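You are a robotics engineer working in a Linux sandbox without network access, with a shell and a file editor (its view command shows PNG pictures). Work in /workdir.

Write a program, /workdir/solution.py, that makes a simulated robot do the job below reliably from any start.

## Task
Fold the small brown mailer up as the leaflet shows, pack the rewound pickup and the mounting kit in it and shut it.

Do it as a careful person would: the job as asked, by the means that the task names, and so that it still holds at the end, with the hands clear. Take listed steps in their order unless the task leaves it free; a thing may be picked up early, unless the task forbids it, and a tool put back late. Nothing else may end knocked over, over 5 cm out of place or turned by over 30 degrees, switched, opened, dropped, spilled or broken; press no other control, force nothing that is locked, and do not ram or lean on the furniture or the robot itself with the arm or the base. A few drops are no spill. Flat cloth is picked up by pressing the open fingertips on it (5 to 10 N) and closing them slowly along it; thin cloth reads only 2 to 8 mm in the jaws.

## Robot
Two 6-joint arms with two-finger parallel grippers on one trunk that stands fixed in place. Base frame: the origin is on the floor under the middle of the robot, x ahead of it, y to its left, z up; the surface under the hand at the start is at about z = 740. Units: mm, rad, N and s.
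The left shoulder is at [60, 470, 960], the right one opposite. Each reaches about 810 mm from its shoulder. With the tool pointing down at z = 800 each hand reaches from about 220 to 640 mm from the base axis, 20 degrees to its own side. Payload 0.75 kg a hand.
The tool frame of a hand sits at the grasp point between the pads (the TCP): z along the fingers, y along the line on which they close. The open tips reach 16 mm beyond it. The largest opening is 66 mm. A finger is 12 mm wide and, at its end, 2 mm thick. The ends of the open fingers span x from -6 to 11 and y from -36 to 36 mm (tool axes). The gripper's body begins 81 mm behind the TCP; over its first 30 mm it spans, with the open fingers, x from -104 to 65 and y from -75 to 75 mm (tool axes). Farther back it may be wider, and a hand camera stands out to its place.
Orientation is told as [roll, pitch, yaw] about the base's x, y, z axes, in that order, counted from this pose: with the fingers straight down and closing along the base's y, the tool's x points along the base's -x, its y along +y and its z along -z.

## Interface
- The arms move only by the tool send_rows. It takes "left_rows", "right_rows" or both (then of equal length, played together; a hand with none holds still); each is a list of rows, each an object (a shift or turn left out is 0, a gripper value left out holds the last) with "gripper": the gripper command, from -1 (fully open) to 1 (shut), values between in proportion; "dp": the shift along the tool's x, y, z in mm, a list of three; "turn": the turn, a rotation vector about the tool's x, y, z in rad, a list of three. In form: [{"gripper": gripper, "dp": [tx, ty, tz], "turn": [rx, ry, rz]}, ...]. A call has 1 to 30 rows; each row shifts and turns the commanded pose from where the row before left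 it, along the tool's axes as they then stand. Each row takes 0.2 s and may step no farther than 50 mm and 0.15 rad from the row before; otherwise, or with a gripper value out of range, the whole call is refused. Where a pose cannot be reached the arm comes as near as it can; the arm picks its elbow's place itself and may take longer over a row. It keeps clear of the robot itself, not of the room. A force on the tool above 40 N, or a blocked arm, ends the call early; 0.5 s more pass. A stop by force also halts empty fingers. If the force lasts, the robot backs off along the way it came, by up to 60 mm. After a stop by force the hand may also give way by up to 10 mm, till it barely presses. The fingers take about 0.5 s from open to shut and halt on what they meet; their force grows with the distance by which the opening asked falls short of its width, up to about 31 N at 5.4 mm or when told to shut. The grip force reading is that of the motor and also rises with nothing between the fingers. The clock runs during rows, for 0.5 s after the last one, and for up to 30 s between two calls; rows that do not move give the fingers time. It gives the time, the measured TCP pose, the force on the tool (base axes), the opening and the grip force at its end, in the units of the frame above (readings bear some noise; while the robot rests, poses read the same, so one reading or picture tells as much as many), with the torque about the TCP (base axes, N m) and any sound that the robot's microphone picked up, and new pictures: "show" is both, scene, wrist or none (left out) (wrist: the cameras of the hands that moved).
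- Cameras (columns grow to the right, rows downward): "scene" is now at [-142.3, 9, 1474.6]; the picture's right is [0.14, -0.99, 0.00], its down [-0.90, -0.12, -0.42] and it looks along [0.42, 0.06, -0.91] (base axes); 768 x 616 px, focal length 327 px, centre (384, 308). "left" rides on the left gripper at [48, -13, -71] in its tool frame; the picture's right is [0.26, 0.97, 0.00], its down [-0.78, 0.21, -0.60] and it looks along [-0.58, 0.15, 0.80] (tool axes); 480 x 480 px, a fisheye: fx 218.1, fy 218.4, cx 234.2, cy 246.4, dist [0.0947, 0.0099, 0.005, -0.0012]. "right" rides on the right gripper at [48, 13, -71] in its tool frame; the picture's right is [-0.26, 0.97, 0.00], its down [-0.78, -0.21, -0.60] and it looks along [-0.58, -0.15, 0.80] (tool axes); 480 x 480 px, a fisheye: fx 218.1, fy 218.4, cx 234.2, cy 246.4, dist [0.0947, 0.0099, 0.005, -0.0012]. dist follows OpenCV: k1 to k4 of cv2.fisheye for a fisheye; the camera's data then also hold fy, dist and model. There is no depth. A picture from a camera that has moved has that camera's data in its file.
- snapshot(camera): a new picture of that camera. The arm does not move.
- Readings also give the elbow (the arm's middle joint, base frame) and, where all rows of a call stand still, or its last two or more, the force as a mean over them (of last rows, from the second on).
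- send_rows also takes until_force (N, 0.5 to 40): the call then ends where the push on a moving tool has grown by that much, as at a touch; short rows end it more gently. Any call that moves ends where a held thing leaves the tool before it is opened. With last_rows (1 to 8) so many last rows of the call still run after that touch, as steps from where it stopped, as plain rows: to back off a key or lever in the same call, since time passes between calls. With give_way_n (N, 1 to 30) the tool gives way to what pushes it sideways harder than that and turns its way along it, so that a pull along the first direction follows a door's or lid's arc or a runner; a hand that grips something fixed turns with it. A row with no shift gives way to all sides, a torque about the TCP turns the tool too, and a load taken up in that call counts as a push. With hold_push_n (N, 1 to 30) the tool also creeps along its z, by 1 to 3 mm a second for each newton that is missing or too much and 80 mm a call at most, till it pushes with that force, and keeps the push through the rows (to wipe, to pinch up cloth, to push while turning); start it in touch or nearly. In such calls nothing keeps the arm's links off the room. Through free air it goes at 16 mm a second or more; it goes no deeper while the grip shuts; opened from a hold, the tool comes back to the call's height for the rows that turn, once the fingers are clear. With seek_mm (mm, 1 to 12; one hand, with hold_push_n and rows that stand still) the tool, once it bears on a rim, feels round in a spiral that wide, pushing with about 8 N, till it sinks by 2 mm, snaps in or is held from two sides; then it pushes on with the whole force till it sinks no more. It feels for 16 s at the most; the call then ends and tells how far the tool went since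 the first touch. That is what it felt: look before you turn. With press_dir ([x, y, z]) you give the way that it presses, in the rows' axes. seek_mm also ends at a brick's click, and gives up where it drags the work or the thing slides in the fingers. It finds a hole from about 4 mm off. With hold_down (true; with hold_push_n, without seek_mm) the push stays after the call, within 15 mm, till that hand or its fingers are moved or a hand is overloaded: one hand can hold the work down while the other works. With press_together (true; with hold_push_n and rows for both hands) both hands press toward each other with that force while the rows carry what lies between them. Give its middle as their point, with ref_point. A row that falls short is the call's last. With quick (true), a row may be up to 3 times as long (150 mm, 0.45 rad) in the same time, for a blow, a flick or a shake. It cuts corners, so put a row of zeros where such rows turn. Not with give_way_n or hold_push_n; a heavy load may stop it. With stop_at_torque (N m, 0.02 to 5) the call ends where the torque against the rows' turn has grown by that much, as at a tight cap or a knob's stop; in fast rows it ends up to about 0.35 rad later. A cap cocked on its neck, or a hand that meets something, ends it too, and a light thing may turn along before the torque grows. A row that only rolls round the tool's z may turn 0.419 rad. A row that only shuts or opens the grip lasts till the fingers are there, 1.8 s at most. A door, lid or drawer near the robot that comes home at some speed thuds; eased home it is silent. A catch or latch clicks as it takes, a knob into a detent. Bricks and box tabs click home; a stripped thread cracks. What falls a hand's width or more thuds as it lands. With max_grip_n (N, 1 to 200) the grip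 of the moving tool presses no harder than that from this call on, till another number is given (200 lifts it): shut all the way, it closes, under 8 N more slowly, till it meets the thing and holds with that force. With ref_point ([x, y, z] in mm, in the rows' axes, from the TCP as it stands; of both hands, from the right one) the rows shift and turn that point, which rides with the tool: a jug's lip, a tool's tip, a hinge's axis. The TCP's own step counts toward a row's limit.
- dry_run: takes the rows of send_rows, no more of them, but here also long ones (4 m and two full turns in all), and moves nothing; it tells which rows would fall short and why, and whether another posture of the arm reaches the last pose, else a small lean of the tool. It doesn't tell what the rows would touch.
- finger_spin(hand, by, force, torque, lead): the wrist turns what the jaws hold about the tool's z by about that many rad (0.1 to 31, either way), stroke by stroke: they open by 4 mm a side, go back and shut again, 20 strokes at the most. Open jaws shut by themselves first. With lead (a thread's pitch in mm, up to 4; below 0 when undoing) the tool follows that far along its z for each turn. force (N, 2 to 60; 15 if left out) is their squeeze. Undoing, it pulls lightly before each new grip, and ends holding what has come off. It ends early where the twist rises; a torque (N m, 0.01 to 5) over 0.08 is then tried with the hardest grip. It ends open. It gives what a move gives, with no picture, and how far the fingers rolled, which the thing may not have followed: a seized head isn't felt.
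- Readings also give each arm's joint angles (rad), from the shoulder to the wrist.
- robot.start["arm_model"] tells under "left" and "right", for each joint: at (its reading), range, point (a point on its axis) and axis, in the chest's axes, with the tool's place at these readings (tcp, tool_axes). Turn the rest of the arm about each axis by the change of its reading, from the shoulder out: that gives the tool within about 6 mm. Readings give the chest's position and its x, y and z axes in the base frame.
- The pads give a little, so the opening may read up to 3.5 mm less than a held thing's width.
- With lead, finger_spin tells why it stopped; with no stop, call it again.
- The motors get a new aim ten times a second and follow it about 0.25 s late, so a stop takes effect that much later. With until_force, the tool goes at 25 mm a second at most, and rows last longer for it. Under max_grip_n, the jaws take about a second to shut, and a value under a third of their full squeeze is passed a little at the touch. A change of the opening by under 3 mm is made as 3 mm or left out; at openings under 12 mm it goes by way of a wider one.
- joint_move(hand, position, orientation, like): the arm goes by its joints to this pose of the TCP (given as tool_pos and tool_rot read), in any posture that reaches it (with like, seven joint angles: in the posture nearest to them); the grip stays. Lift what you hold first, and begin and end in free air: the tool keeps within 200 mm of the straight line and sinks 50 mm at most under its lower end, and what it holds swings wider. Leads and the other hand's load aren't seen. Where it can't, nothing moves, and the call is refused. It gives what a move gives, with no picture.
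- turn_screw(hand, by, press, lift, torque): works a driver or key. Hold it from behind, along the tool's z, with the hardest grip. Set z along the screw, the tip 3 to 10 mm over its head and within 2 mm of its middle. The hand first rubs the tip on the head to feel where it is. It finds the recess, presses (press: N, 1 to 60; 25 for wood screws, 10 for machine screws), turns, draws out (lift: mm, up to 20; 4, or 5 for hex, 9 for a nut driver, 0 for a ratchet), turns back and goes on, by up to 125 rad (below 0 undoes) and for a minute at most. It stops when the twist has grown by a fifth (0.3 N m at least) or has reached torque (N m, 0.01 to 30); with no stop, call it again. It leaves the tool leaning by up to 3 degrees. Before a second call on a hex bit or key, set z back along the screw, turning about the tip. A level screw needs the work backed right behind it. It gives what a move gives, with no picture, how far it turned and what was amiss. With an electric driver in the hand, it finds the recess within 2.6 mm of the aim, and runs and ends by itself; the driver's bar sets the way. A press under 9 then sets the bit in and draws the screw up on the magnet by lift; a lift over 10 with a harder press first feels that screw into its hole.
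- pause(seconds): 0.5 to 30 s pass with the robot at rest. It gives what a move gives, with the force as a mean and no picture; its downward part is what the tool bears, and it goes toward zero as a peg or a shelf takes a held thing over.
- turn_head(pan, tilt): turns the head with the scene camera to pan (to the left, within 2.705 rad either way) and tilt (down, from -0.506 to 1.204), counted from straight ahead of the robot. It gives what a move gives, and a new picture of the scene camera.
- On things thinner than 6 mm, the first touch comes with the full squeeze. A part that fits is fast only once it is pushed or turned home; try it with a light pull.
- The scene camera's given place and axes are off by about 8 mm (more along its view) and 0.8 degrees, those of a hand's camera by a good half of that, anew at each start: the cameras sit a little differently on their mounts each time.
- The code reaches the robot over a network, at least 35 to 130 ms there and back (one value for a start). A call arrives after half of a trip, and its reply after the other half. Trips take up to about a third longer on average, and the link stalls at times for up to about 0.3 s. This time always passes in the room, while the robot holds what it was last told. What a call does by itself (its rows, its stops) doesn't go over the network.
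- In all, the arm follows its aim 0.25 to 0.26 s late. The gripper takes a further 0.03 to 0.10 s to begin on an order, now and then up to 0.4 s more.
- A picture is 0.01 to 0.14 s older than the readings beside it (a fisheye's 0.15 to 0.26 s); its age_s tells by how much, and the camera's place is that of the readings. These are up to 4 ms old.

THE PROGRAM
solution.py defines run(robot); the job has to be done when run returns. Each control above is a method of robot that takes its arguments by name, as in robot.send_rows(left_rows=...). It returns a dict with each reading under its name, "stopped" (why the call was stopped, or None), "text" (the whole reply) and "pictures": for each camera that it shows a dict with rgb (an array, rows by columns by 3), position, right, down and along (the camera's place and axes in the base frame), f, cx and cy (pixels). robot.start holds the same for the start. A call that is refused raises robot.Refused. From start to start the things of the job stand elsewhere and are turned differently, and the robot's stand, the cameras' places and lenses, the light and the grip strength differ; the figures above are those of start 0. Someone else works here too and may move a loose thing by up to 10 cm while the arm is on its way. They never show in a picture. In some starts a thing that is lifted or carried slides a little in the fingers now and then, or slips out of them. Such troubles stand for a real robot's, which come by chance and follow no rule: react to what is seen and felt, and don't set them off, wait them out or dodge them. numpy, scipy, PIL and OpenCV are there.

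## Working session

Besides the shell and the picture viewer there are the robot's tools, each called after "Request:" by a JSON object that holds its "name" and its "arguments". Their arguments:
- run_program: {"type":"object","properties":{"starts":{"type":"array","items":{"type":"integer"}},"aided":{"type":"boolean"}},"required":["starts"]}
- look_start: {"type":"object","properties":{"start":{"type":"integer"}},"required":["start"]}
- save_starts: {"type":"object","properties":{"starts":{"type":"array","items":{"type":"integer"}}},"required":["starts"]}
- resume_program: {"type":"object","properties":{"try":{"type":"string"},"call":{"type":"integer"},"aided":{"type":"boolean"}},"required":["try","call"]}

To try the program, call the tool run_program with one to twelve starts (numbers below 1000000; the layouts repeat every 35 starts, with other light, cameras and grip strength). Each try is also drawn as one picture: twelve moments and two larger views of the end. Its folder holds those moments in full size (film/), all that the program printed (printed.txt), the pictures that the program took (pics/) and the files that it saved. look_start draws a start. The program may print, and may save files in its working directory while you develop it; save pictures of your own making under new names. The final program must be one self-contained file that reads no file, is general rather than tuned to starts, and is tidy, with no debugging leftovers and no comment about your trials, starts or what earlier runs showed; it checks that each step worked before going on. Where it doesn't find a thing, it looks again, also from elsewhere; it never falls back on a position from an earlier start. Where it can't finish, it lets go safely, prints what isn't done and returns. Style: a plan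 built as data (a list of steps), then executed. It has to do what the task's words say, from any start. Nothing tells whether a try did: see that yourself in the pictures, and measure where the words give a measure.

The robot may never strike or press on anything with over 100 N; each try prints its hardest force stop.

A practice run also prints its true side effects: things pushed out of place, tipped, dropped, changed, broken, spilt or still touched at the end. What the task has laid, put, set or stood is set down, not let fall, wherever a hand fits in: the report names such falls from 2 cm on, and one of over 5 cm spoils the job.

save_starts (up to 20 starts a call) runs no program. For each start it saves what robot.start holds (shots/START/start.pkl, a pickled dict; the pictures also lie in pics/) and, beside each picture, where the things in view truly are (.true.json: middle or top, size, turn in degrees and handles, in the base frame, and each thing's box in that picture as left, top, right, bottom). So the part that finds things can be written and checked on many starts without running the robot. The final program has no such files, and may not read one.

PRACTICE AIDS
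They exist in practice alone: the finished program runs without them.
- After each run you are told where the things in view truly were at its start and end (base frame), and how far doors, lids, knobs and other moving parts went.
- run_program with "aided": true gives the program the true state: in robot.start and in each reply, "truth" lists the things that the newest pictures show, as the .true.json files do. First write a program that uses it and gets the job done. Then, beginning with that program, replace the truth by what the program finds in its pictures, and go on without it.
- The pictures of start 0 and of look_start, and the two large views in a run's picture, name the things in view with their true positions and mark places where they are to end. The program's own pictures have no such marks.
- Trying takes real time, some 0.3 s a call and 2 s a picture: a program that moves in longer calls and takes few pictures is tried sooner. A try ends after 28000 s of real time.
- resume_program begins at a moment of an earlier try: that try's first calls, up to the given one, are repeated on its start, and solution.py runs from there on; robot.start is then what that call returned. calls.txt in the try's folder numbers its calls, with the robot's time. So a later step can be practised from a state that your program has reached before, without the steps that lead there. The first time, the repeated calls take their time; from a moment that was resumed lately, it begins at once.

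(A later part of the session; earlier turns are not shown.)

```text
truly, at the start (base frame, mm): small brown mailer middle [396.0, 228.0, 741.0], turned -124.0 degrees; rewound pickup middle [497.0, -145.0, 756.0], turned 84.0 degrees; small brown mailer inside top [400.0, 225.0, 743.0], turned -124.0 degrees; mounting kit middle [415.0, -136.0, 756.0], turned 84.0 degrees; small brown mailer right inner wall middle [296.0, 81.0, 741.0], turned to -0.0 degrees (shut 90.0, open 0.0); small brown mailer left front ear middle [388.0, 357.0, 741.0], turned to -0.0 degrees (shut 90.0, open 0.0); small brown mailer left outer wall middle [460.0, 321.0, 741.0], turned to -0.0 degrees (shut 90.0, open 0.0); small brown mailer left wall top middle [479.0, 348.0, 741.0], turned to -0.0 degrees (shut 90.0, open 0.0); small brown mailer right wall top middle [314.0, 107.0, 741.0], turned to -0.0 degrees (shut 90.0, open 0.0); small brown mailer left inner wall middle [497.0, 374.0, 741.0], turned to -0.0 degrees (shut 90.0, open 0.0); small brown mailer front wall middle [330.0, 273.0, 741.0], turned to 0.0 degrees (shut 90.0, open 0.0); order board middle [453.0, -140.0, 744.0], turned 84.0 degrees; small brown mailer left back ear middle [520.0, 267.0, 741.0], turned to 0.0 degrees (shut 90.0, open 0.0); small brown mailer right outer wall middle [333.0, 134.0, 741.0], turned to -0.0 degrees (shut 90.0, open 0.0); small brown mailer right back ear middle [404.0, 98.0, 741.0], turned to 0.0 degrees (shut 90.0, open 0.0); small brown mailer back wall middle [464.0, 182.0, 741.0], turned to -0.0 degrees (shut 90.0, open 0.0)
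truly, at the end (base frame, mm): small brown mailer inside top [367.0, 76.0, 743.0], turned -93.0 degrees; small brown mailer left wall top middle [367.0, 156.0, 801.0], turned to 83.5 degrees (shut 90.0, open 0.0); small brown mailer left outer wall middle [367.0, 160.0, 771.0], turned to 89.6 degrees (shut 90.0, open 0.0); small brown mailer left inner wall middle [366.0, 153.0, 773.0], turned to 95.7 degrees (shut 90.0, open 0.0); order board middle [455.0, -148.0, 744.0], turned 84.0 degrees; small brown mailer lid middle [363.0, 76.0, 798.0], turned to 91.5 degrees (shut 90.0, open 0.0); small brown mailer front wall middle [311.0, 79.0, 771.0], turned to 89.3 degrees (shut 90.0, open 0.0)
truly, parts that move: small brown mailer right inner wall turns from 90 (shut) to 0 (open) degrees: -0 at the start, -0 to 109.8 on the way, 95.3 at the end; small brown mailer left front ear turns from 90 (shut) to 0 (open) degrees: -0 at the start, -39.1 to 138.7 on the way, 89.4 at the end; small brown mailer left outer wall turns from 90 (shut) to 0 (open) degrees: -0 at the start, -0.1 to 91.2 on the way, 89.6 at the end; small brown mailer left wall top turns from 90 (shut) to 0 (open) degrees: -0 at the start, -0.1 to 94.4 on the way, 83.5 at the end; small brown mailer right wall top turns from 90 (shut) to 0 (open) degrees: -0 at the start, -0.6 to 98.6 on the way, 84 at the end; small brown mailer left inner wall turns from 90 (shut) to 0 (open) degrees: -0 at the start, -0 to 102.9 on the way, 95.7 at the end; small brown mailer front wall turns from 90 (shut) to 0 (open) degrees: 0 at the start, 0 to 147 on the way, 89.3 at the end; small brown mailer left back ear turns from 90 (shut) to 0 (open) degrees: 0 at the start, -38.1 to 144.4 on the way, 89.5 at the end

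start 109: the program ran to its end; ended at 1190 s after 676 calls; force stops 0; side effects: none; picture: runs/076_start109/film.png
truly, at the start (base frame, mm): small brown mailer middle [332.0, 243.0, 741.0], turned -61.0 degrees; rewound pickup middle [432.0, -97.0, 756.0], turned 75.0 degrees; small brown mailer inside top [335.0, 245.0, 743.0], turned -61.0 degrees; mounting kit middle [353.0, -76.0, 756.0], turned 75.0 degrees; small brown mailer left back ear middle [352.0, 371.0, 741.0], turned to 0.0 degrees (shut 90.0, open 0.0); small brown mailer left outer wall middle [278.0, 342.0, 741.0], turned to -0.0 degrees (shut 90.0, open 0.0); small brown mailer back wall middle [403.0, 282.0, 741.0], turned to -0.0 degrees (shut 90.0, open 0.0); small brown mailer left wall top middle [262.0, 371.0, 741.0], turned to -0.0 degrees (shut 90.0, open 0.0); small brown mailer left inner wall middle [246.0, 399.0, 741.0], turned to -0.0 degrees (shut 90.0, open 0.0); small brown mailer left lid wing middle [428.0, 402.0, 741.0], turned to 0.0 degrees (shut 90.0, open 0.0); small brown mailer left front ear middle [213.0, 295.0, 741.0], turned to -0.0 degrees (shut 90.0, open 0.0); small brown mailer lid middle [472.0, 320.0, 741.0], turned to -0.0 degrees (shut 90.0, open 0.0); small brown mailer front wall middle [261.0, 205.0, 741.0], turned to 0.0 degrees (shut 90.0, open 0.0); small brown mailer right back ear middle [451.0, 191.0, 741.0], turned to 0.0 degrees (shut 90.0, open 0.0); small brown mailer right outer wall middle [386.0, 144.0, 741.0], turned to -0.0 degrees (shut 90.0, open 0.0); small brown mailer right lid wing middle [517.0, 238.0, 741.0], turned to 0.0 degrees (shut 90.0, open 0.0)
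truly, at the end (base frame, mm): small brown mailer inside top [370.0, 131.0, 743.0], turned -92.0 degrees; small brown mailer left wall top middle [369.0, 211.0, 801.0], turned to 81.0 degrees (shut 90.0, open 0.0); small brown mailer left outer wall middle [369.0, 215.0, 771.0], turned to 89.6 degrees (shut 90.0, open 0.0); small brown mailer left inner wall middle [369.0, 207.0, 773.0], turned to 98.3 degrees (shut 90.0, open 0.0); red band t-shirt middle [627.0, -323.0, 777.0], its own corners (two of the hem, then the upper outer ends) [[686.0, -297.0, 741.0], [636.0, -344.0, 741.0], [522.0, -311.0, 745.0], [601.0, -282.0, 741.0]], the middle of its top edge [615.0, -309.0, 816.0], 16% lying open; small brown mailer lid middle [366.0, 131.0, 798.0], turned to 91.5 degrees (shut 90.0, open 0.0); small brown mailer front wall middle [314.0, 133.0, 771.0], turned to 89.3 degrees (shut 90.0, open 0.0); order board middle [388.0, -102.0, 744.0], turned 80.0 degrees
truly, parts that move: small brown mailer left back ear turns from 90 (shut) to 0 (open) degrees: 0 at the start, -37.3 to 145.5 on the way, 89.5 at the end; small brown mailer left outer wall turns from 90 (shut) to 0 (open) degrees: -0 at the start, -0 to 90.5 on the way, 89.6 at the end; small brown mailer back wall turns from 90 (shut) to 0 (open) degrees: -0 at the start, -0 to 146.2 on the way, 91.1 at the end; small brown mailer left wall top turns from 90 (shut) to 0 (open) degrees: -0 at the start, -0 to 92 on the way, 81 at the end; small brown mailer left inner wall turns from 90 (shut) to 0 (open) degrees: -0 at the start, -0 to 101.8 on the way, 98.3 at the end; small brown mailer left lid wing turns from 90 (shut) to 0 (open) degrees: 0 at the start, 0 to 150.4 on the way, 89.1 at the end; small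 brown mailer left front ear turns from 90 (shut) to 0 (open) degrees: -0 at the start, -38.8 to 141.8 on the way, 89.5 at the end; small brown mailer lid turns from 90 (shut) to 0 (open) degrees: -0 at the start, -3.3 to 91.5 on the way, 91.5 at the end

start 110: the program ran to its end; ended at 1015 s after 570 calls; force stops 0; side effects: parcel goods was pushed out of place; picture: runs/076_start110/film.png
truly, at the start (base frame, mm): small brown mailer middle [289.0, 170.0, 741.0], turned -96.0 degrees; rewound pickup middle [319.0, -257.0, 756.0], turned -25.0 degrees; small brown mailer inside top [293.0, 169.0, 743.0], turned -96.0 degrees; mounting kit middle [353.0, -183.0, 756.0], turned -25.0 degrees; small brown mailer left back ear middle [379.0, 263.0, 741.0], turned to 0.0 degrees (shut 90.0, open 0.0); small brown mailer back wall middle [369.0, 161.0, 741.0], turned to -0.0 degrees (shut 90.0, open 0.0); small brown mailer left outer wall middle [301.0, 282.0, 741.0], turned to -0.0 degrees (shut 90.0, open 0.0); small brown mailer left lid wing middle [458.0, 245.0, 741.0], turned to 0.0 degrees (shut 90.0, open 0.0); small brown mailer lid middle [448.0, 152.0, 741.0], turned to -0.0 degrees (shut 90.0, open 0.0); small brown mailer left wall top middle [304.0, 315.0, 741.0], turned to -0.0 degrees (shut 90.0, open 0.0); small brown mailer left inner wall middle [308.0, 346.0, 741.0], turned to -0.0 degrees (shut 90.0, open 0.0); small brown mailer right back ear middle [357.0, 59.0, 741.0], turned to 0.0 degrees (shut 90.0, open 0.0); small brown mailer left front ear middle [221.0, 280.0, 741.0], turned to -0.0 degrees (shut 90.0, open 0.0); small brown mailer front wall middle [208.0, 178.0, 741.0], turned to 0.0 degrees (shut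 90.0, open 0.0); small brown mailer right lid wing middle [438.0, 59.0, 741.0], turned to 0.0 degrees (shut 90.0, open 0.0); small brown mailer tuck flap middle [523.0, 144.0, 741.0], turned to -0.0 degrees (shut 90.0, open 0.0)
truly, at the end (base frame, mm): small brown mailer middle [390.0, 51.0, 741.0], turned -88.0 degrees; rewound pickup middle [381.0, -387.0, 756.0], turned -26.0 degrees; small brown mailer inside top [394.0, 51.0, 743.0], turned -88.0 degrees; mounting kit middle [417.0, -314.0, 756.0], turned -26.0 degrees; small brown mailer right inner wall middle [395.0, -84.0, 798.0], turned to 77.7 degrees (shut 90.0, open 0.0); small brown mailer right lid wing middle [445.0, -40.0, 851.0], turned to 0.1 degrees (shut 90.0, open 0.0); small brown mailer left wall top middle [387.0, 131.0, 801.0], turned to 84.0 degrees (shut 90.0, open 0.0); small brown mailer left lid wing middle [437.0, 146.0, 851.0], turned to 1.3 degrees (shut 90.0, open 0.0); small brown mailer left outer wall middle [387.0, 135.0, 771.0], turned to 89.6 degrees (shut 90.0, open 0.0); small brown mailer left inner wall middle [387.0, 127.0, 773.0], turned to 95.2 degrees (shut 90.0, open 0.0); small brown mailer right front ear middle [364.0, -32.0, 769.0], turned to 83.5 degrees (shut 90.0, open 0.0); small brown mailer right outer wall middle [394.0, -59.0, 754.0], turned to 25.8 degrees (shut 90.0, open 0.0); small brown mailer right back ear middle [422.0, -27.0, 770.0], turned to 90.9 degrees (shut 90.0, open 0.0); small brown mailer lid middle [441.0, 53.0, 850.0], turned to 0.5 degrees (shut 90.0, open 0.0); small brown mailer tuck flap middle [440.0, 53.0, 926.0], turned to 0.0 degrees (shut 90.0, open 0.0); small brown mailer front wall middle [339.0, 49.0, 771.0], turned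 to 90.5 degrees (shut 90.0, open 0.0)
truly, parts that move: small brown mailer left back ear turns from 90 (shut) to 0 (open) degrees: 0 at the start, -36.7 to 145.8 on the way, 89.4 at the end; small brown mailer back wall turns from 90 (shut) to 0 (open) degrees: -0 at the start, -0 to 146 on the way, 90.1 at the end; small brown mailer left outer wall turns from 90 (shut) to 0 (open) degrees: -0 at the start, -0 to 90.6 on the way, 89.6 at the end; small brown mailer left lid wing turns from 90 (shut) to 0 (open) degrees: 0 at the start, 0 to 8.3 on the way, 1.3 at the end; small brown mailer lid turns from 90 (shut) to 0 (open) degrees: -0 at the start, -0 to 4.9 on the way, 0.5 at the end; small brown mailer left wall top turns from 90 (shut) to 0 (open) degrees: -0 at the start, -0.1 to 97.7 on the way, 84 at the end; small brown mailer left inner wall turns from 90 (shut) to 0 (open) degrees: -0 at the start, -0 to 108.1 on the way, 95.2 at the end; small brown mailer right back ear turns from 90 (shut) to 0 (open) degrees: 0 at the start, -26.4 to 152.8 on the way, 90.9 at the end
```

```bash
cd /workdir; grep -E '^(XX|!!.*force|-- END)' runs/076_*/out.txt | cut -c1-170
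```

```text
runs/076_start100/out.txt:-- END 667 t 1219.8 kit -22 6 11 0 kup 29 8 11 0
runs/076_start101/out.txt:-- END 736 t 1288.3 kit -22 7 11 0 kup 28 8 11 0
runs/076_start102/out.txt:XX 542 the pickup slipped out
runs/076_start102/out.txt:-- END 717 t 1327.2 kit -22 7 11 0 kup 30 6 11 0
runs/076_start103/out.txt:-- END 644 t 1143.7 kit -25 5 11 0 kup 28 4 11 0
runs/076_start104/out.txt:-- END 672 t 1194.0 kit -23 9 11 0 kup 24 7 11 0
runs/076_start105/out.txt:XX 623 the lid didn't stay shut
runs/076_start105/out.txt:XX 661 the lid didn't stay shut
runs/076_start105/out.txt:-- END 726 t 1309.9 kit -119 27 11 0 kup -66 23 11 0
runs/076_start106/out.txt:-- END 679 t 1195.4 kit -25 7 11 0 kup 23 6 11 0
runs/076_start107/out.txt:-- END 657 t 1148.1 kit -25 6 11 0 kup 27 5 11 0
runs/076_start108/out.txt:-- END 699 t 1259.8 kit -26 6 11 0 kup 25 8 11 0
runs/076_start109/out.txt:-- END 676 t 1190.2 kit -25 6 11 0 kup 27 6 11 0
runs/076_start110/out.txt:XX 495 the side wall is stuck
runs/076_start110/out.txt:XX 526 the side wall is stuck
runs/076_start110/out.txt:XX 558 the side wall is stuck
runs/076_start110/out.txt:XX GAVE UP
runs/076_start99/out.txt:-- END 712 t 1252.3 kit -22 7 11 0 kup 27 7 11 0
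```

```bash
cd /workdir; grep -E '^-- (20|21)' runs/076_start110/out.txt; ./sh_ 076_start110 455 560 140 | grep -v -E 'scoop:(6|7|8|10)|let_go|hold_front:[468]'
```

```text
-- 20 bend up the right side from call 450 t 815.7
-- 21 roll and lock the right side from call 477 t 852.2
L 456 view_flap:3 sr share 0.94 off -1.8 -0.3 0.3° rfe 84/78~1
  461 scoop:15 r at 182 -16 5 err 9 9 1 F -2 11 -4 op 43 | | 382 47 -90 
  462 scoop:15 r at 182 -16 5 err 9 8 -2 F 3 7 -7 op 43 | | 382 47 -90 
  463 scoop:15 r at 182 -17 7 err 9 8 -3 F 3 7 -8 op 43 | | 382 47 -90 
  464 scoop:15 r at 182 -16 11 err 10 8 -3 F 2 8 -8 op 43 | | 382 47 -90 
  465 scoop:15 r at 181 -16 15 err 10 7 -3 F 10 1 -7 op 44 | ri=6 rt=5 | 382 47 -90 
  466 scoop:15 r at 180 -17 21 err 10 8 -3 F 10 2 -7 op 44 | ri=8 rt=8 | 382 47 -90 
  467 scoop:15 r at 178 -16 27 err 11 8 -2 F 11 -1 -7 op 43 | ri=12 rt=11 | 382 47 -90 
  468 scoop:15 r at 174 -16 34 err 11 8 -1 F 12 -1 -6 op 43 | ri=17 rt=14 | 382 47 -90 
  469 scoop:15 r at 165 -15 46 err 7 9 4 F 11 -3 -2 op 43 | ri=34 | 382 47 -90 
  470 scoop:15 r at 154 -16 54 err 2 9 6 F 18 -9 10 op 43 | ri=54 rt=6 | 382 47 -90 
  471 scoop:15 r at 145 -16 59 err 1 9 6 F 16 -10 10 op 42 | ri=65 | 382 47 -90 
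  472 scoop:15 r at 134 -16 61 err -1 9 6 F 14 -8 6 op 42 | ri=78 | 382 47 -90 
  473 scoop:18 r at 137 -20 88 err -1 4 1 F 0 -1 -8 op 42 | ri=37 rt=1 | 382 47 -90 
  474 ready:5 r at 188 -10 121 err -3 3 1 F -10 11 -3 op 42 | | 382 47 -90 
L 477 lift_side:13 sr share 0.93 off -1.4 -0.1 0.4° ri 31/37~5 rfe 84/78~1
  478 crease_top:7 r at 230 5 54 err -2 3 1 F -1 3 6 op 0 | | 382 47 -90 
  479 crease_top:8 r at 201 5 13 err -1 3 0 F 5 -8 7 op 0 | | 382 47 -90 
  480 crease_top:13 r at 98 6 70 err 0 6 2 F 9 -9 7 op 0 | rfe=85 ri=88 ro=51 rt=12 | 383 47 -89 
  481 crease_top:14 r at 82 5 74 err -0 5 2 F 8 -10 7 op 0 | ro=64 | 383 47 -89 
  482 ws r at 72 4 71 err -2 5 3 F 7 -9 7 op 0 | ri=96 | 383 47 -89 
  483 ws r at 64 4 64 err -2 4 2 F 9 -9 7 op 0 | ri=108 ro=61 | 383 47 -89 
  484 ws r at 59 6 64 err -3 6 6 F 10 -9 8 op 0 | | 383 47 -89 
  485 crease_top:16 r at 58 6 63 err -1 1 -1 F 9 -10 17 op 0 | rbe=94 rfe=90 | 383 47 -89 
  486 crease_top:18 r at 57 6 63 err -1 -0 -0 F 11 -12 24 op 0 | rbe=103 rfe=98 | 383 47 -89 
  487 crease_top:20 | rbe=111 rfe=105 ro=64 | 383 47 -89 
  488 crease_top:21 r at 121 3 81 err -2 3 1 F -8 11 -7 op 0 | rbe=91 rfe=83 ri=80 ro=30 rt=3 | 383 47 -89 
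  489 seat_side:5 r at 127 3 83 err -2 3 1 F 1 -1 -8 op 40 | ri=75 ro=39 | 383 47 -89 
  490 ws r at 110 2 57 err 2 7 6 F 19 -14 14 op 41 | ri=117 ro=33 rt=10 | 384 48 -88 
  491 ws r at 92 4 59 err 1 8 4 F -5 12 -4 op 40 | rfe=90 ri=130 | 384 49 -88 
  492 ws r at 76 4 62 err -2 6 4 F 2 -0 -4 op 37 | rt=7 | 384 49 -88 
  493 ws r at 69 4 60 err -2 5 5 F 15 -10 7 op 38 | rfe=93 | 384 49 -88 
  494 ws r at 68 5 56 err -4 6 11 F 15 -11 15 op 36 | | 385 50 -88 
  495 ws r at 66 4 53 err -6 7 20 F 19 -14 20 op 36 | rbe=94 | 385 50 -87 
XX 495 the side wall is stuck
  500 stand_down:8 r at 63 6 56 err -3 2 3 F 11 -5 -0 op 35 | | 385 50 -87 
  501 stand_down:9 r at 62 7 56 err -3 2 3 F -1 0 1 op 43 | rbe=91 rfe=86 ro=30 | 385 50 -88 
  502 stand_down:10 r at 69 -31 131 err -2 3 -0 F -15 8 -5 op 43 | ri=78 rt=1 | 384 49 -88 
  508 ready:5 r at 188 -12 121 err -0 1 1 F -9 12 -3 op 43 | | 382 47 -89 
L 511 view_side:7 sr share 0.87 off -0.9 0.3 0.1° lt 76/82~4 li 102/98~3 ri 93/78~13 rt 126/1~12 ro 27/32~1
  512 ready:5 l at -190 -10 119 err 1 -0 -1 F -6 -12 -0 op 12 | | 382 47 -89 
L 515 hold_front:3 sl share 0.93 off -1.2 0.4 0.0° lt 76/82~4 li 101/98~4 ri 93/78~11 ro 28/32~2
L 519 hold_front:5 sl share 0.94 off -0.7 -0.5 0.1° lt 76/82~4 li 101/98~4 ri 102/78~7 rt 117/1~6
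  522 slide_box:6 l at -36 -52 50 err 0 -0 -0 F -0 -1 7 op 2 | | 381 48 -89 
  523 ready:5 r at 190 -9 118 err 1 -1 -2 F 1 -1 3 op 43 | | 381 48 -89 
  524 seat_side:5 r at 130 1 82 err -0 -0 -1 F 7 -10 4 op 40 | | 381 48 -89 
  525 ws r at 118 2 49 err 8 4 -1 F 20 -13 10 op 43 | rfe=83 ri=102 ro=20 | 382 50 -88 
  526 ws r at 116 2 57 err 17 14 2 F 12 11 2 op 43 | ri=98 ro=25 rt=4 | 386 57 -84 
XX 526 the side wall is stuck
  531 stand_down:8 r at 116 2 58 err 0 0 0 F 1 2 -1 op 42 | | 387 57 -84 
  532 stand_down:9 r at 115 5 58 err -0 1 1 F -3 5 -0 op 50 | | 386 56 -85 
  533 stand_down:10 r at 155 -4 133 err -1 1 -1 F -9 11 -6 op 50 | ri=78 rt=1 | 385 55 -85 
  539 ready:5 r at 195 -23 119 err -1 -0 -1 F 7 -12 -0 op 50 | | 385 55 -86 
L 542 view_side:7 sr share 0.92 off -1.0 -0.1 0.2° lt 75/82~4 li 102/97~3 rt 101/1~7 ro 19/24~1 rfe 89/83~1
  543 ready:5 l at -189 -10 120 err 2 1 0 F 0 -2 -9 op 13 | | 385 55 -86 
L 546 hold_front:3 sl share 0.93 off -1.0 0.1 0.3° lt 76/82~4 li 102/97~4 ri 84/78~5 rt 96/1~5 ro 20/24~2 rfe 89/83~2
L 550 hold_front:5 sl share 0.95 off -0.4 -0.2 0.3° lt 76/82~4 li 102/97~4 ri 89/78~4 rt 90/1~4
  553 slide_box:5 l at -37 -51 50 err 1 0 2 F -8 -10 8 op 2 | | 384 47 -89 
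  554 slide_box:6 l at -37 -51 50 err 0 0 -0 F -0 2 10 op 2 | | 384 46 -89 
  555 ready:5 r at 191 -12 120 err 0 0 0 F -8 12 -3 op 50 | | 384 46 -89 
  556 seat_side:5 r at 131 -2 82 err -1 0 -0 F 7 -11 4 op 40 | | 384 46 -89 
  557 ws r at 118 0 49 err 7 3 -2 F 21 -13 10 op 41 | ri=107 ro=17 rt=4 | 385 48 -89 
  558 ws r at 112 1 57 err 13 13 2 F 5 12 -1 op 43 | ro=25 | 390 54 -86 
XX 558 the side wall is stuck
  559 run:12 | lt=84 ri=124 ro=29 | 389 53 -87 
```

```bash
cd /workdir && ./sh_ 076_start105 578 702 150 | grep -v -E 'stand_down|let_go'
```

```text
L 578 fold_wing:24 sl share 0.93 off -0.4 -1.4 -0.4° lw 98/92~1 lt 78/86~4 rbe 83/89~5 ri 101/95~4 rfe 84/89~4
  579 fold_tuck:16 l at -126 54 187 err 0 -2 -0 F -2 -10 6 op 30 | | 370 14 -91 
  580 fold_tuck:17 l at -57 54 187 err -0 -1 0 F -6 -11 7 op 30 | | 370 14 -91 
  581 fold_tuck:18 l at -56 56 187 err 1 0 -0 F -5 -12 7 op 30 | | 370 14 -91 
  582 fold_tuck:19 l at -56 56 187 err 1 1 -0 F -5 -8 5 op 2 | | 370 14 -91 
  583 fold_tuck:22 l at -56 1 152 err 1 -1 2 F 6 11 -3 op 2 | lid=13 tuck=88 | 369 14 -91 
  587 fold_tuck:24 l at -57 -43 107 err 0 -1 1 F 1 5 5 op 2 | lid=47 | 371 14 -91 
  589 fold_tuck:26 l at -56 -21 153 err -1 -2 -1 F -4 -10 6 op 2 | lid=26 tuck=56 | 373 16 -91 
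  590 fold_tuck:27 l at -57 -19 154 err -1 1 0 F -3 -9 6 op 16 | tuck=52 | 373 16 -91 
  591 fold_tuck:28 l at -114 -20 155 err 0 -1 1 F 5 10 -10 op 16 | | 373 16 -91 
  592 ready:5 r at 190 -14 121 err -1 1 1 F 3 -6 -6 op 12 | | 373 16 -91 
L 596 fold_tuck:30 slr share 0.92 off 0.8 -1.3 0.3° lbe 80/90~2 lw 98/92~2 lt 77/86~4 li 102/94~4 tuck 57/52~2 ri 103/95~3 rt 81/84~4 rfe 85/89~4
  597 shut_lid:17 r at 196 38 107 err 1 1 -1 F 3 -15 4 op 0 | | 373 16 -91 
  598 shut_lid:19 r at 24 58 38 err -0 2 0 F -13 21 -10 op 0 | | 373 16 -91 
L 601 shut_lid:20 sl share 0.90 off 0.3 -2.5 0.5° lw 97/92~2 lt 80/86~4 li 106/94~4 front 95/90~1 tuck 58/52~1 ri 103/95~3 rt 80/84~3 rfe 85/89~4
  602 shut_lid:23 l at -103 -14 176 err 1 -2 1 F 0 1 -5 op 41 | | 373 16 -91 
  603 shut_lid:24 l at 26 -12 176 err -0 -2 0 F -17 -13 -3 op 41 | | 373 16 -91 
  604 shut_lid:29 l at 27 -11 153 err 0 -1 2 F 4 2 7 op 41 | tuck=59 | 373 16 -91 
  605 shut_lid:29 l at 27 -24 126 err 1 -3 3 F 4 3 7 op 41 | lid=40 tuck=72 | 374 15 -91 
  606 shut_lid:29 l at 27 -25 113 err 2 -4 5 F 3 0 7 op 41 | lid=46 tuck=84 | 374 15 -90 
  607 shut_lid:29 l at 29 -22 102 err 4 -7 6 F -14 -15 4 op 40 | lid=52 tuck=96 | 376 14 -90 
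  608 shut_lid:29 l at 29 -23 92 err 4 -7 7 F 4 1 13 op 41 | lid=59 tuck=103 | 376 14 -90 
  609 shut_lid:29 l at 29 -22 91 err 5 -2 14 F 4 2 19 op 41 | | 376 13 -90 
  610 shut_lid:29 l at 28 -25 92 err 4 8 18 F 14 13 5 op 41 | | 373 14 -91 
  611 shut_lid:30 l at 27 -40 68 err -2 -1 1 F -6 -2 4 op 61 | lid=79 tuck=59 | 365 18 -91 
  612 shut_lid:31 l at 28 -41 62 err 0 1 6 F -3 -0 10 op 61 | lid=85 tuck=51 | 365 17 -91 
  613 shut_lid:32 l at 28 -41 61 err -1 -0 -1 F 3 2 8 op 61 | front=90 tuck=48 | 365 17 -91 
  615 shut_lid:34 l at 28 -40 126 err -1 -0 0 F -1 -2 -8 op 61 | lid=53 tuck=52 | 363 18 -91 
  616 shut_lid:35 l at -100 -41 176 err 1 -1 0 F 12 10 0 op 61 | | 363 18 -91 
  617 ready:5 l at -187 -5 120 err 0 -1 0 F 1 2 5 op 61 | | 363 18 -91 
  619 ready:5 r at 192 -1 121 err -1 0 1 F -9 13 -2 op 0 | | 363 18 -91 
L 623 view_lid:4 slr share 0.79 off 1.4 -1.8 1.1° lo 95/90~1 lw 96/92~3 lt 80/86~4 li 106/94~4 tuck 117/52~1 ri 103/95~4 rt 80/84~4
XX 623 the lid didn't stay shut
  633 ready:5 r at 192 -9 119 err -0 -1 -1 F 3 -1 3 op 18 | | 363 18 -91 
L 637 view_lid:4 slr share 0.79 off -1.1 -1.6 0.9° lo 98/90~1 lt 80/86~5 tuck 108/52~1 ri 103/95~4 rt 80/84~4 ro 97/90~1
  638 shut_lid:17 r at 193 39 107 err 1 -1 -1 F 4 -15 3 op 0 | | 363 19 -91 
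  639 shut_lid:19 r at 22 56 38 err 0 -0 0 F -13 20 -9 op 0 | | 363 19 -91 
L 642 shut_lid:20 sl share 0.77 off -0.9 -2.6 0.9° lo 99/90~1 lt 81/86~5 tuck 107/52~1 ri 103/95~4 rt 80/84~4 ro 97/90~1
  643 shut_lid:23 l at -108 -25 111 err -3 -1 0 F -8 -8 3 op 41 | | 363 19 -91 
  644 shut_lid:24 l at 22 -24 110 err -3 -1 -0 F -15 -11 1 op 41 | | 363 19 -91 
  645 shut_lid:29 l at 26 -25 91 err 1 -2 1 F 2 1 5 op 41 | lid=67 | 363 19 -91 
  646 shut_lid:29 l at 29 -20 85 err 4 -8 1 F -15 -16 4 op 42 | tuck=54 | 363 19 -91 
  647 shut_lid:29 l at 28 -21 78 err 3 -5 1 F 2 -0 7 op 42 | lid=72 | 363 19 -91 
  648 shut_lid:29 l at 26 -30 76 err 0 2 2 F 15 11 -3 op 41 | | 363 19 -91 
  649 shut_lid:30 l at 25 -47 67 err -0 0 1 F 4 4 5 op 61 | lid=78 | 363 19 -91 
  650 shut_lid:31 l at 27 -48 59 err 1 1 4 F 2 2 9 op 61 | lid=85 | 363 19 -91 
  651 shut_lid:32 l at 27 -48 59 err -0 -0 -1 F -11 -7 9 op 61 | tuck=49 | 363 19 -91 
  653 shut_lid:34 l at 25 -47 125 err -1 2 -0 F -1 -0 -8 op 61 | lid=53 | 363 19 -91 
  654 shut_lid:35 l at -103 -51 176 err 2 -0 0 F 12 9 1 op 61 | | 363 19 -91 
  655 ready:5 l at -190 -17 119 err 1 -2 -1 F 1 2 6 op 61 | | 363 19 -91 
  657 ready:5 r at 187 -9 120 err -2 1 -0 F -8 12 -3 op 0 | | 363 19 -91 
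L 661 view_lid:4 slr share 0.31 off -107.5 6.0 -6.1° lo 99/90~2 lt 81/85~5 lid 89/53~2 tuck 82/48~2 ri 102/95~5 ro 99/90~2
L 661 view_lid:4 slr share 0.73 off -0.7 0.2 0.3° lo 98/90~1 tuck 128/48~2 ri 102/95~5 rt 80/85~5 ro 98/90~1
XX 661 the lid didn't stay shut
  671 ready:5 r at 190 -8 120 err 0 1 0 F -1 3 5 op 18 | | 357 -81 -84 
  672 ready:5 l at -192 -10 119 err -1 0 -1 F -9 -7 2 op 61 | | 357 -81 -84 
L 676 view_lid:4 slr share 0.82 off -1.0 0.7 0.7° lo 98/90~1 ri 102/95~5 rt 80/85~5 ro 100/90~1
  677 shut_lid:17 r at 193 41 107 err 0 -0 -1 F -0 -16 3 op 0 | | 357 -81 -84 
  678 shut_lid:19 r at 22 58 38 err -0 -0 0 F -6 19 -10 op 0 | | 357 -81 -84 
L 681 shut_lid:20 sl share 0.85 off -0.8 1.1 0.7° lo 97/90~1 ri 102/95~5 rt 80/85~5 ro 101/90~1
  682 shut_lid:23 l at -104 -44 130 err 1 -1 0 F -15 -7 -0 op 41 | | 356 -81 -84 
  683 shut_lid:24 l at 24 -44 130 err -2 -2 0 F -25 -9 -2 op 41 | | 356 -81 -84 
  684 shut_lid:29 l at 26 -43 108 err -0 -1 1 F 6 3 6 op 41 | lid=57 | 356 -81 -84 
  685 shut_lid:29 l at 28 -19 99 err 4 -11 2 F -28 -16 2 op 41 | tuck=96 | 357 -83 -84 1
  686 shut_lid:29 l at 29 -19 91 err 7 -9 7 F 11 1 9 op 42 | lid=60 tuck=105 | 358 -84 -84 
  687 shut_lid:29 l at 29 -19 90 err 7 -5 13 F 16 5 16 op 42 | | 358 -84 -84 
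  688 shut_lid:29 l at 27 -26 77 err 1 2 3 F 29 13 -1 op 41 | lid=74 tuck=101 | 356 -80 -84 
  689 shut_lid:30 l at 27 -37 69 err -0 2 2 F -26 -7 1 op 60 | lid=79 tuck=99 | 351 -80 -85 
  690 shut_lid:31 l at 28 -38 58 err 0 2 2 F 5 2 7 op 60 | lid=89 tuck=90 | 351 -80 -85 
  691 shut_lid:32 l at 27 -39 55 err -1 -1 -3 F -0 -1 9 op 60 | | 352 -80 -85 
  693 shut_lid:34 l at 27 -39 125 err -1 1 -1 F -3 -0 -8 op 60 | | 352 -80 -85 
  694 shut_lid:35 l at -100 -44 175 err 2 -0 -1 F 18 6 0 op 60 | | 352 -80 -85 
  695 ready:5 l at -187 -8 120 err 2 1 0 F 11 9 -3 op 60 | | 352 -80 -85 
  697 ready:5 r at 190 1 121 err -1 1 1 F -3 13 -2 op 0 | | 352 -80 -85 
L 701 view_lid:4 slr share 0.94 off -2.0 0.4 0.2° lo 96/90~1 tuck 74/88~1 ri 102/95~6 rt 79/85~5 ro 97/90~1
  702 park:3 l at -559 26 190 err -0 1 0 F 1 11 -1 op 66 | | 351 -79 -85 
```

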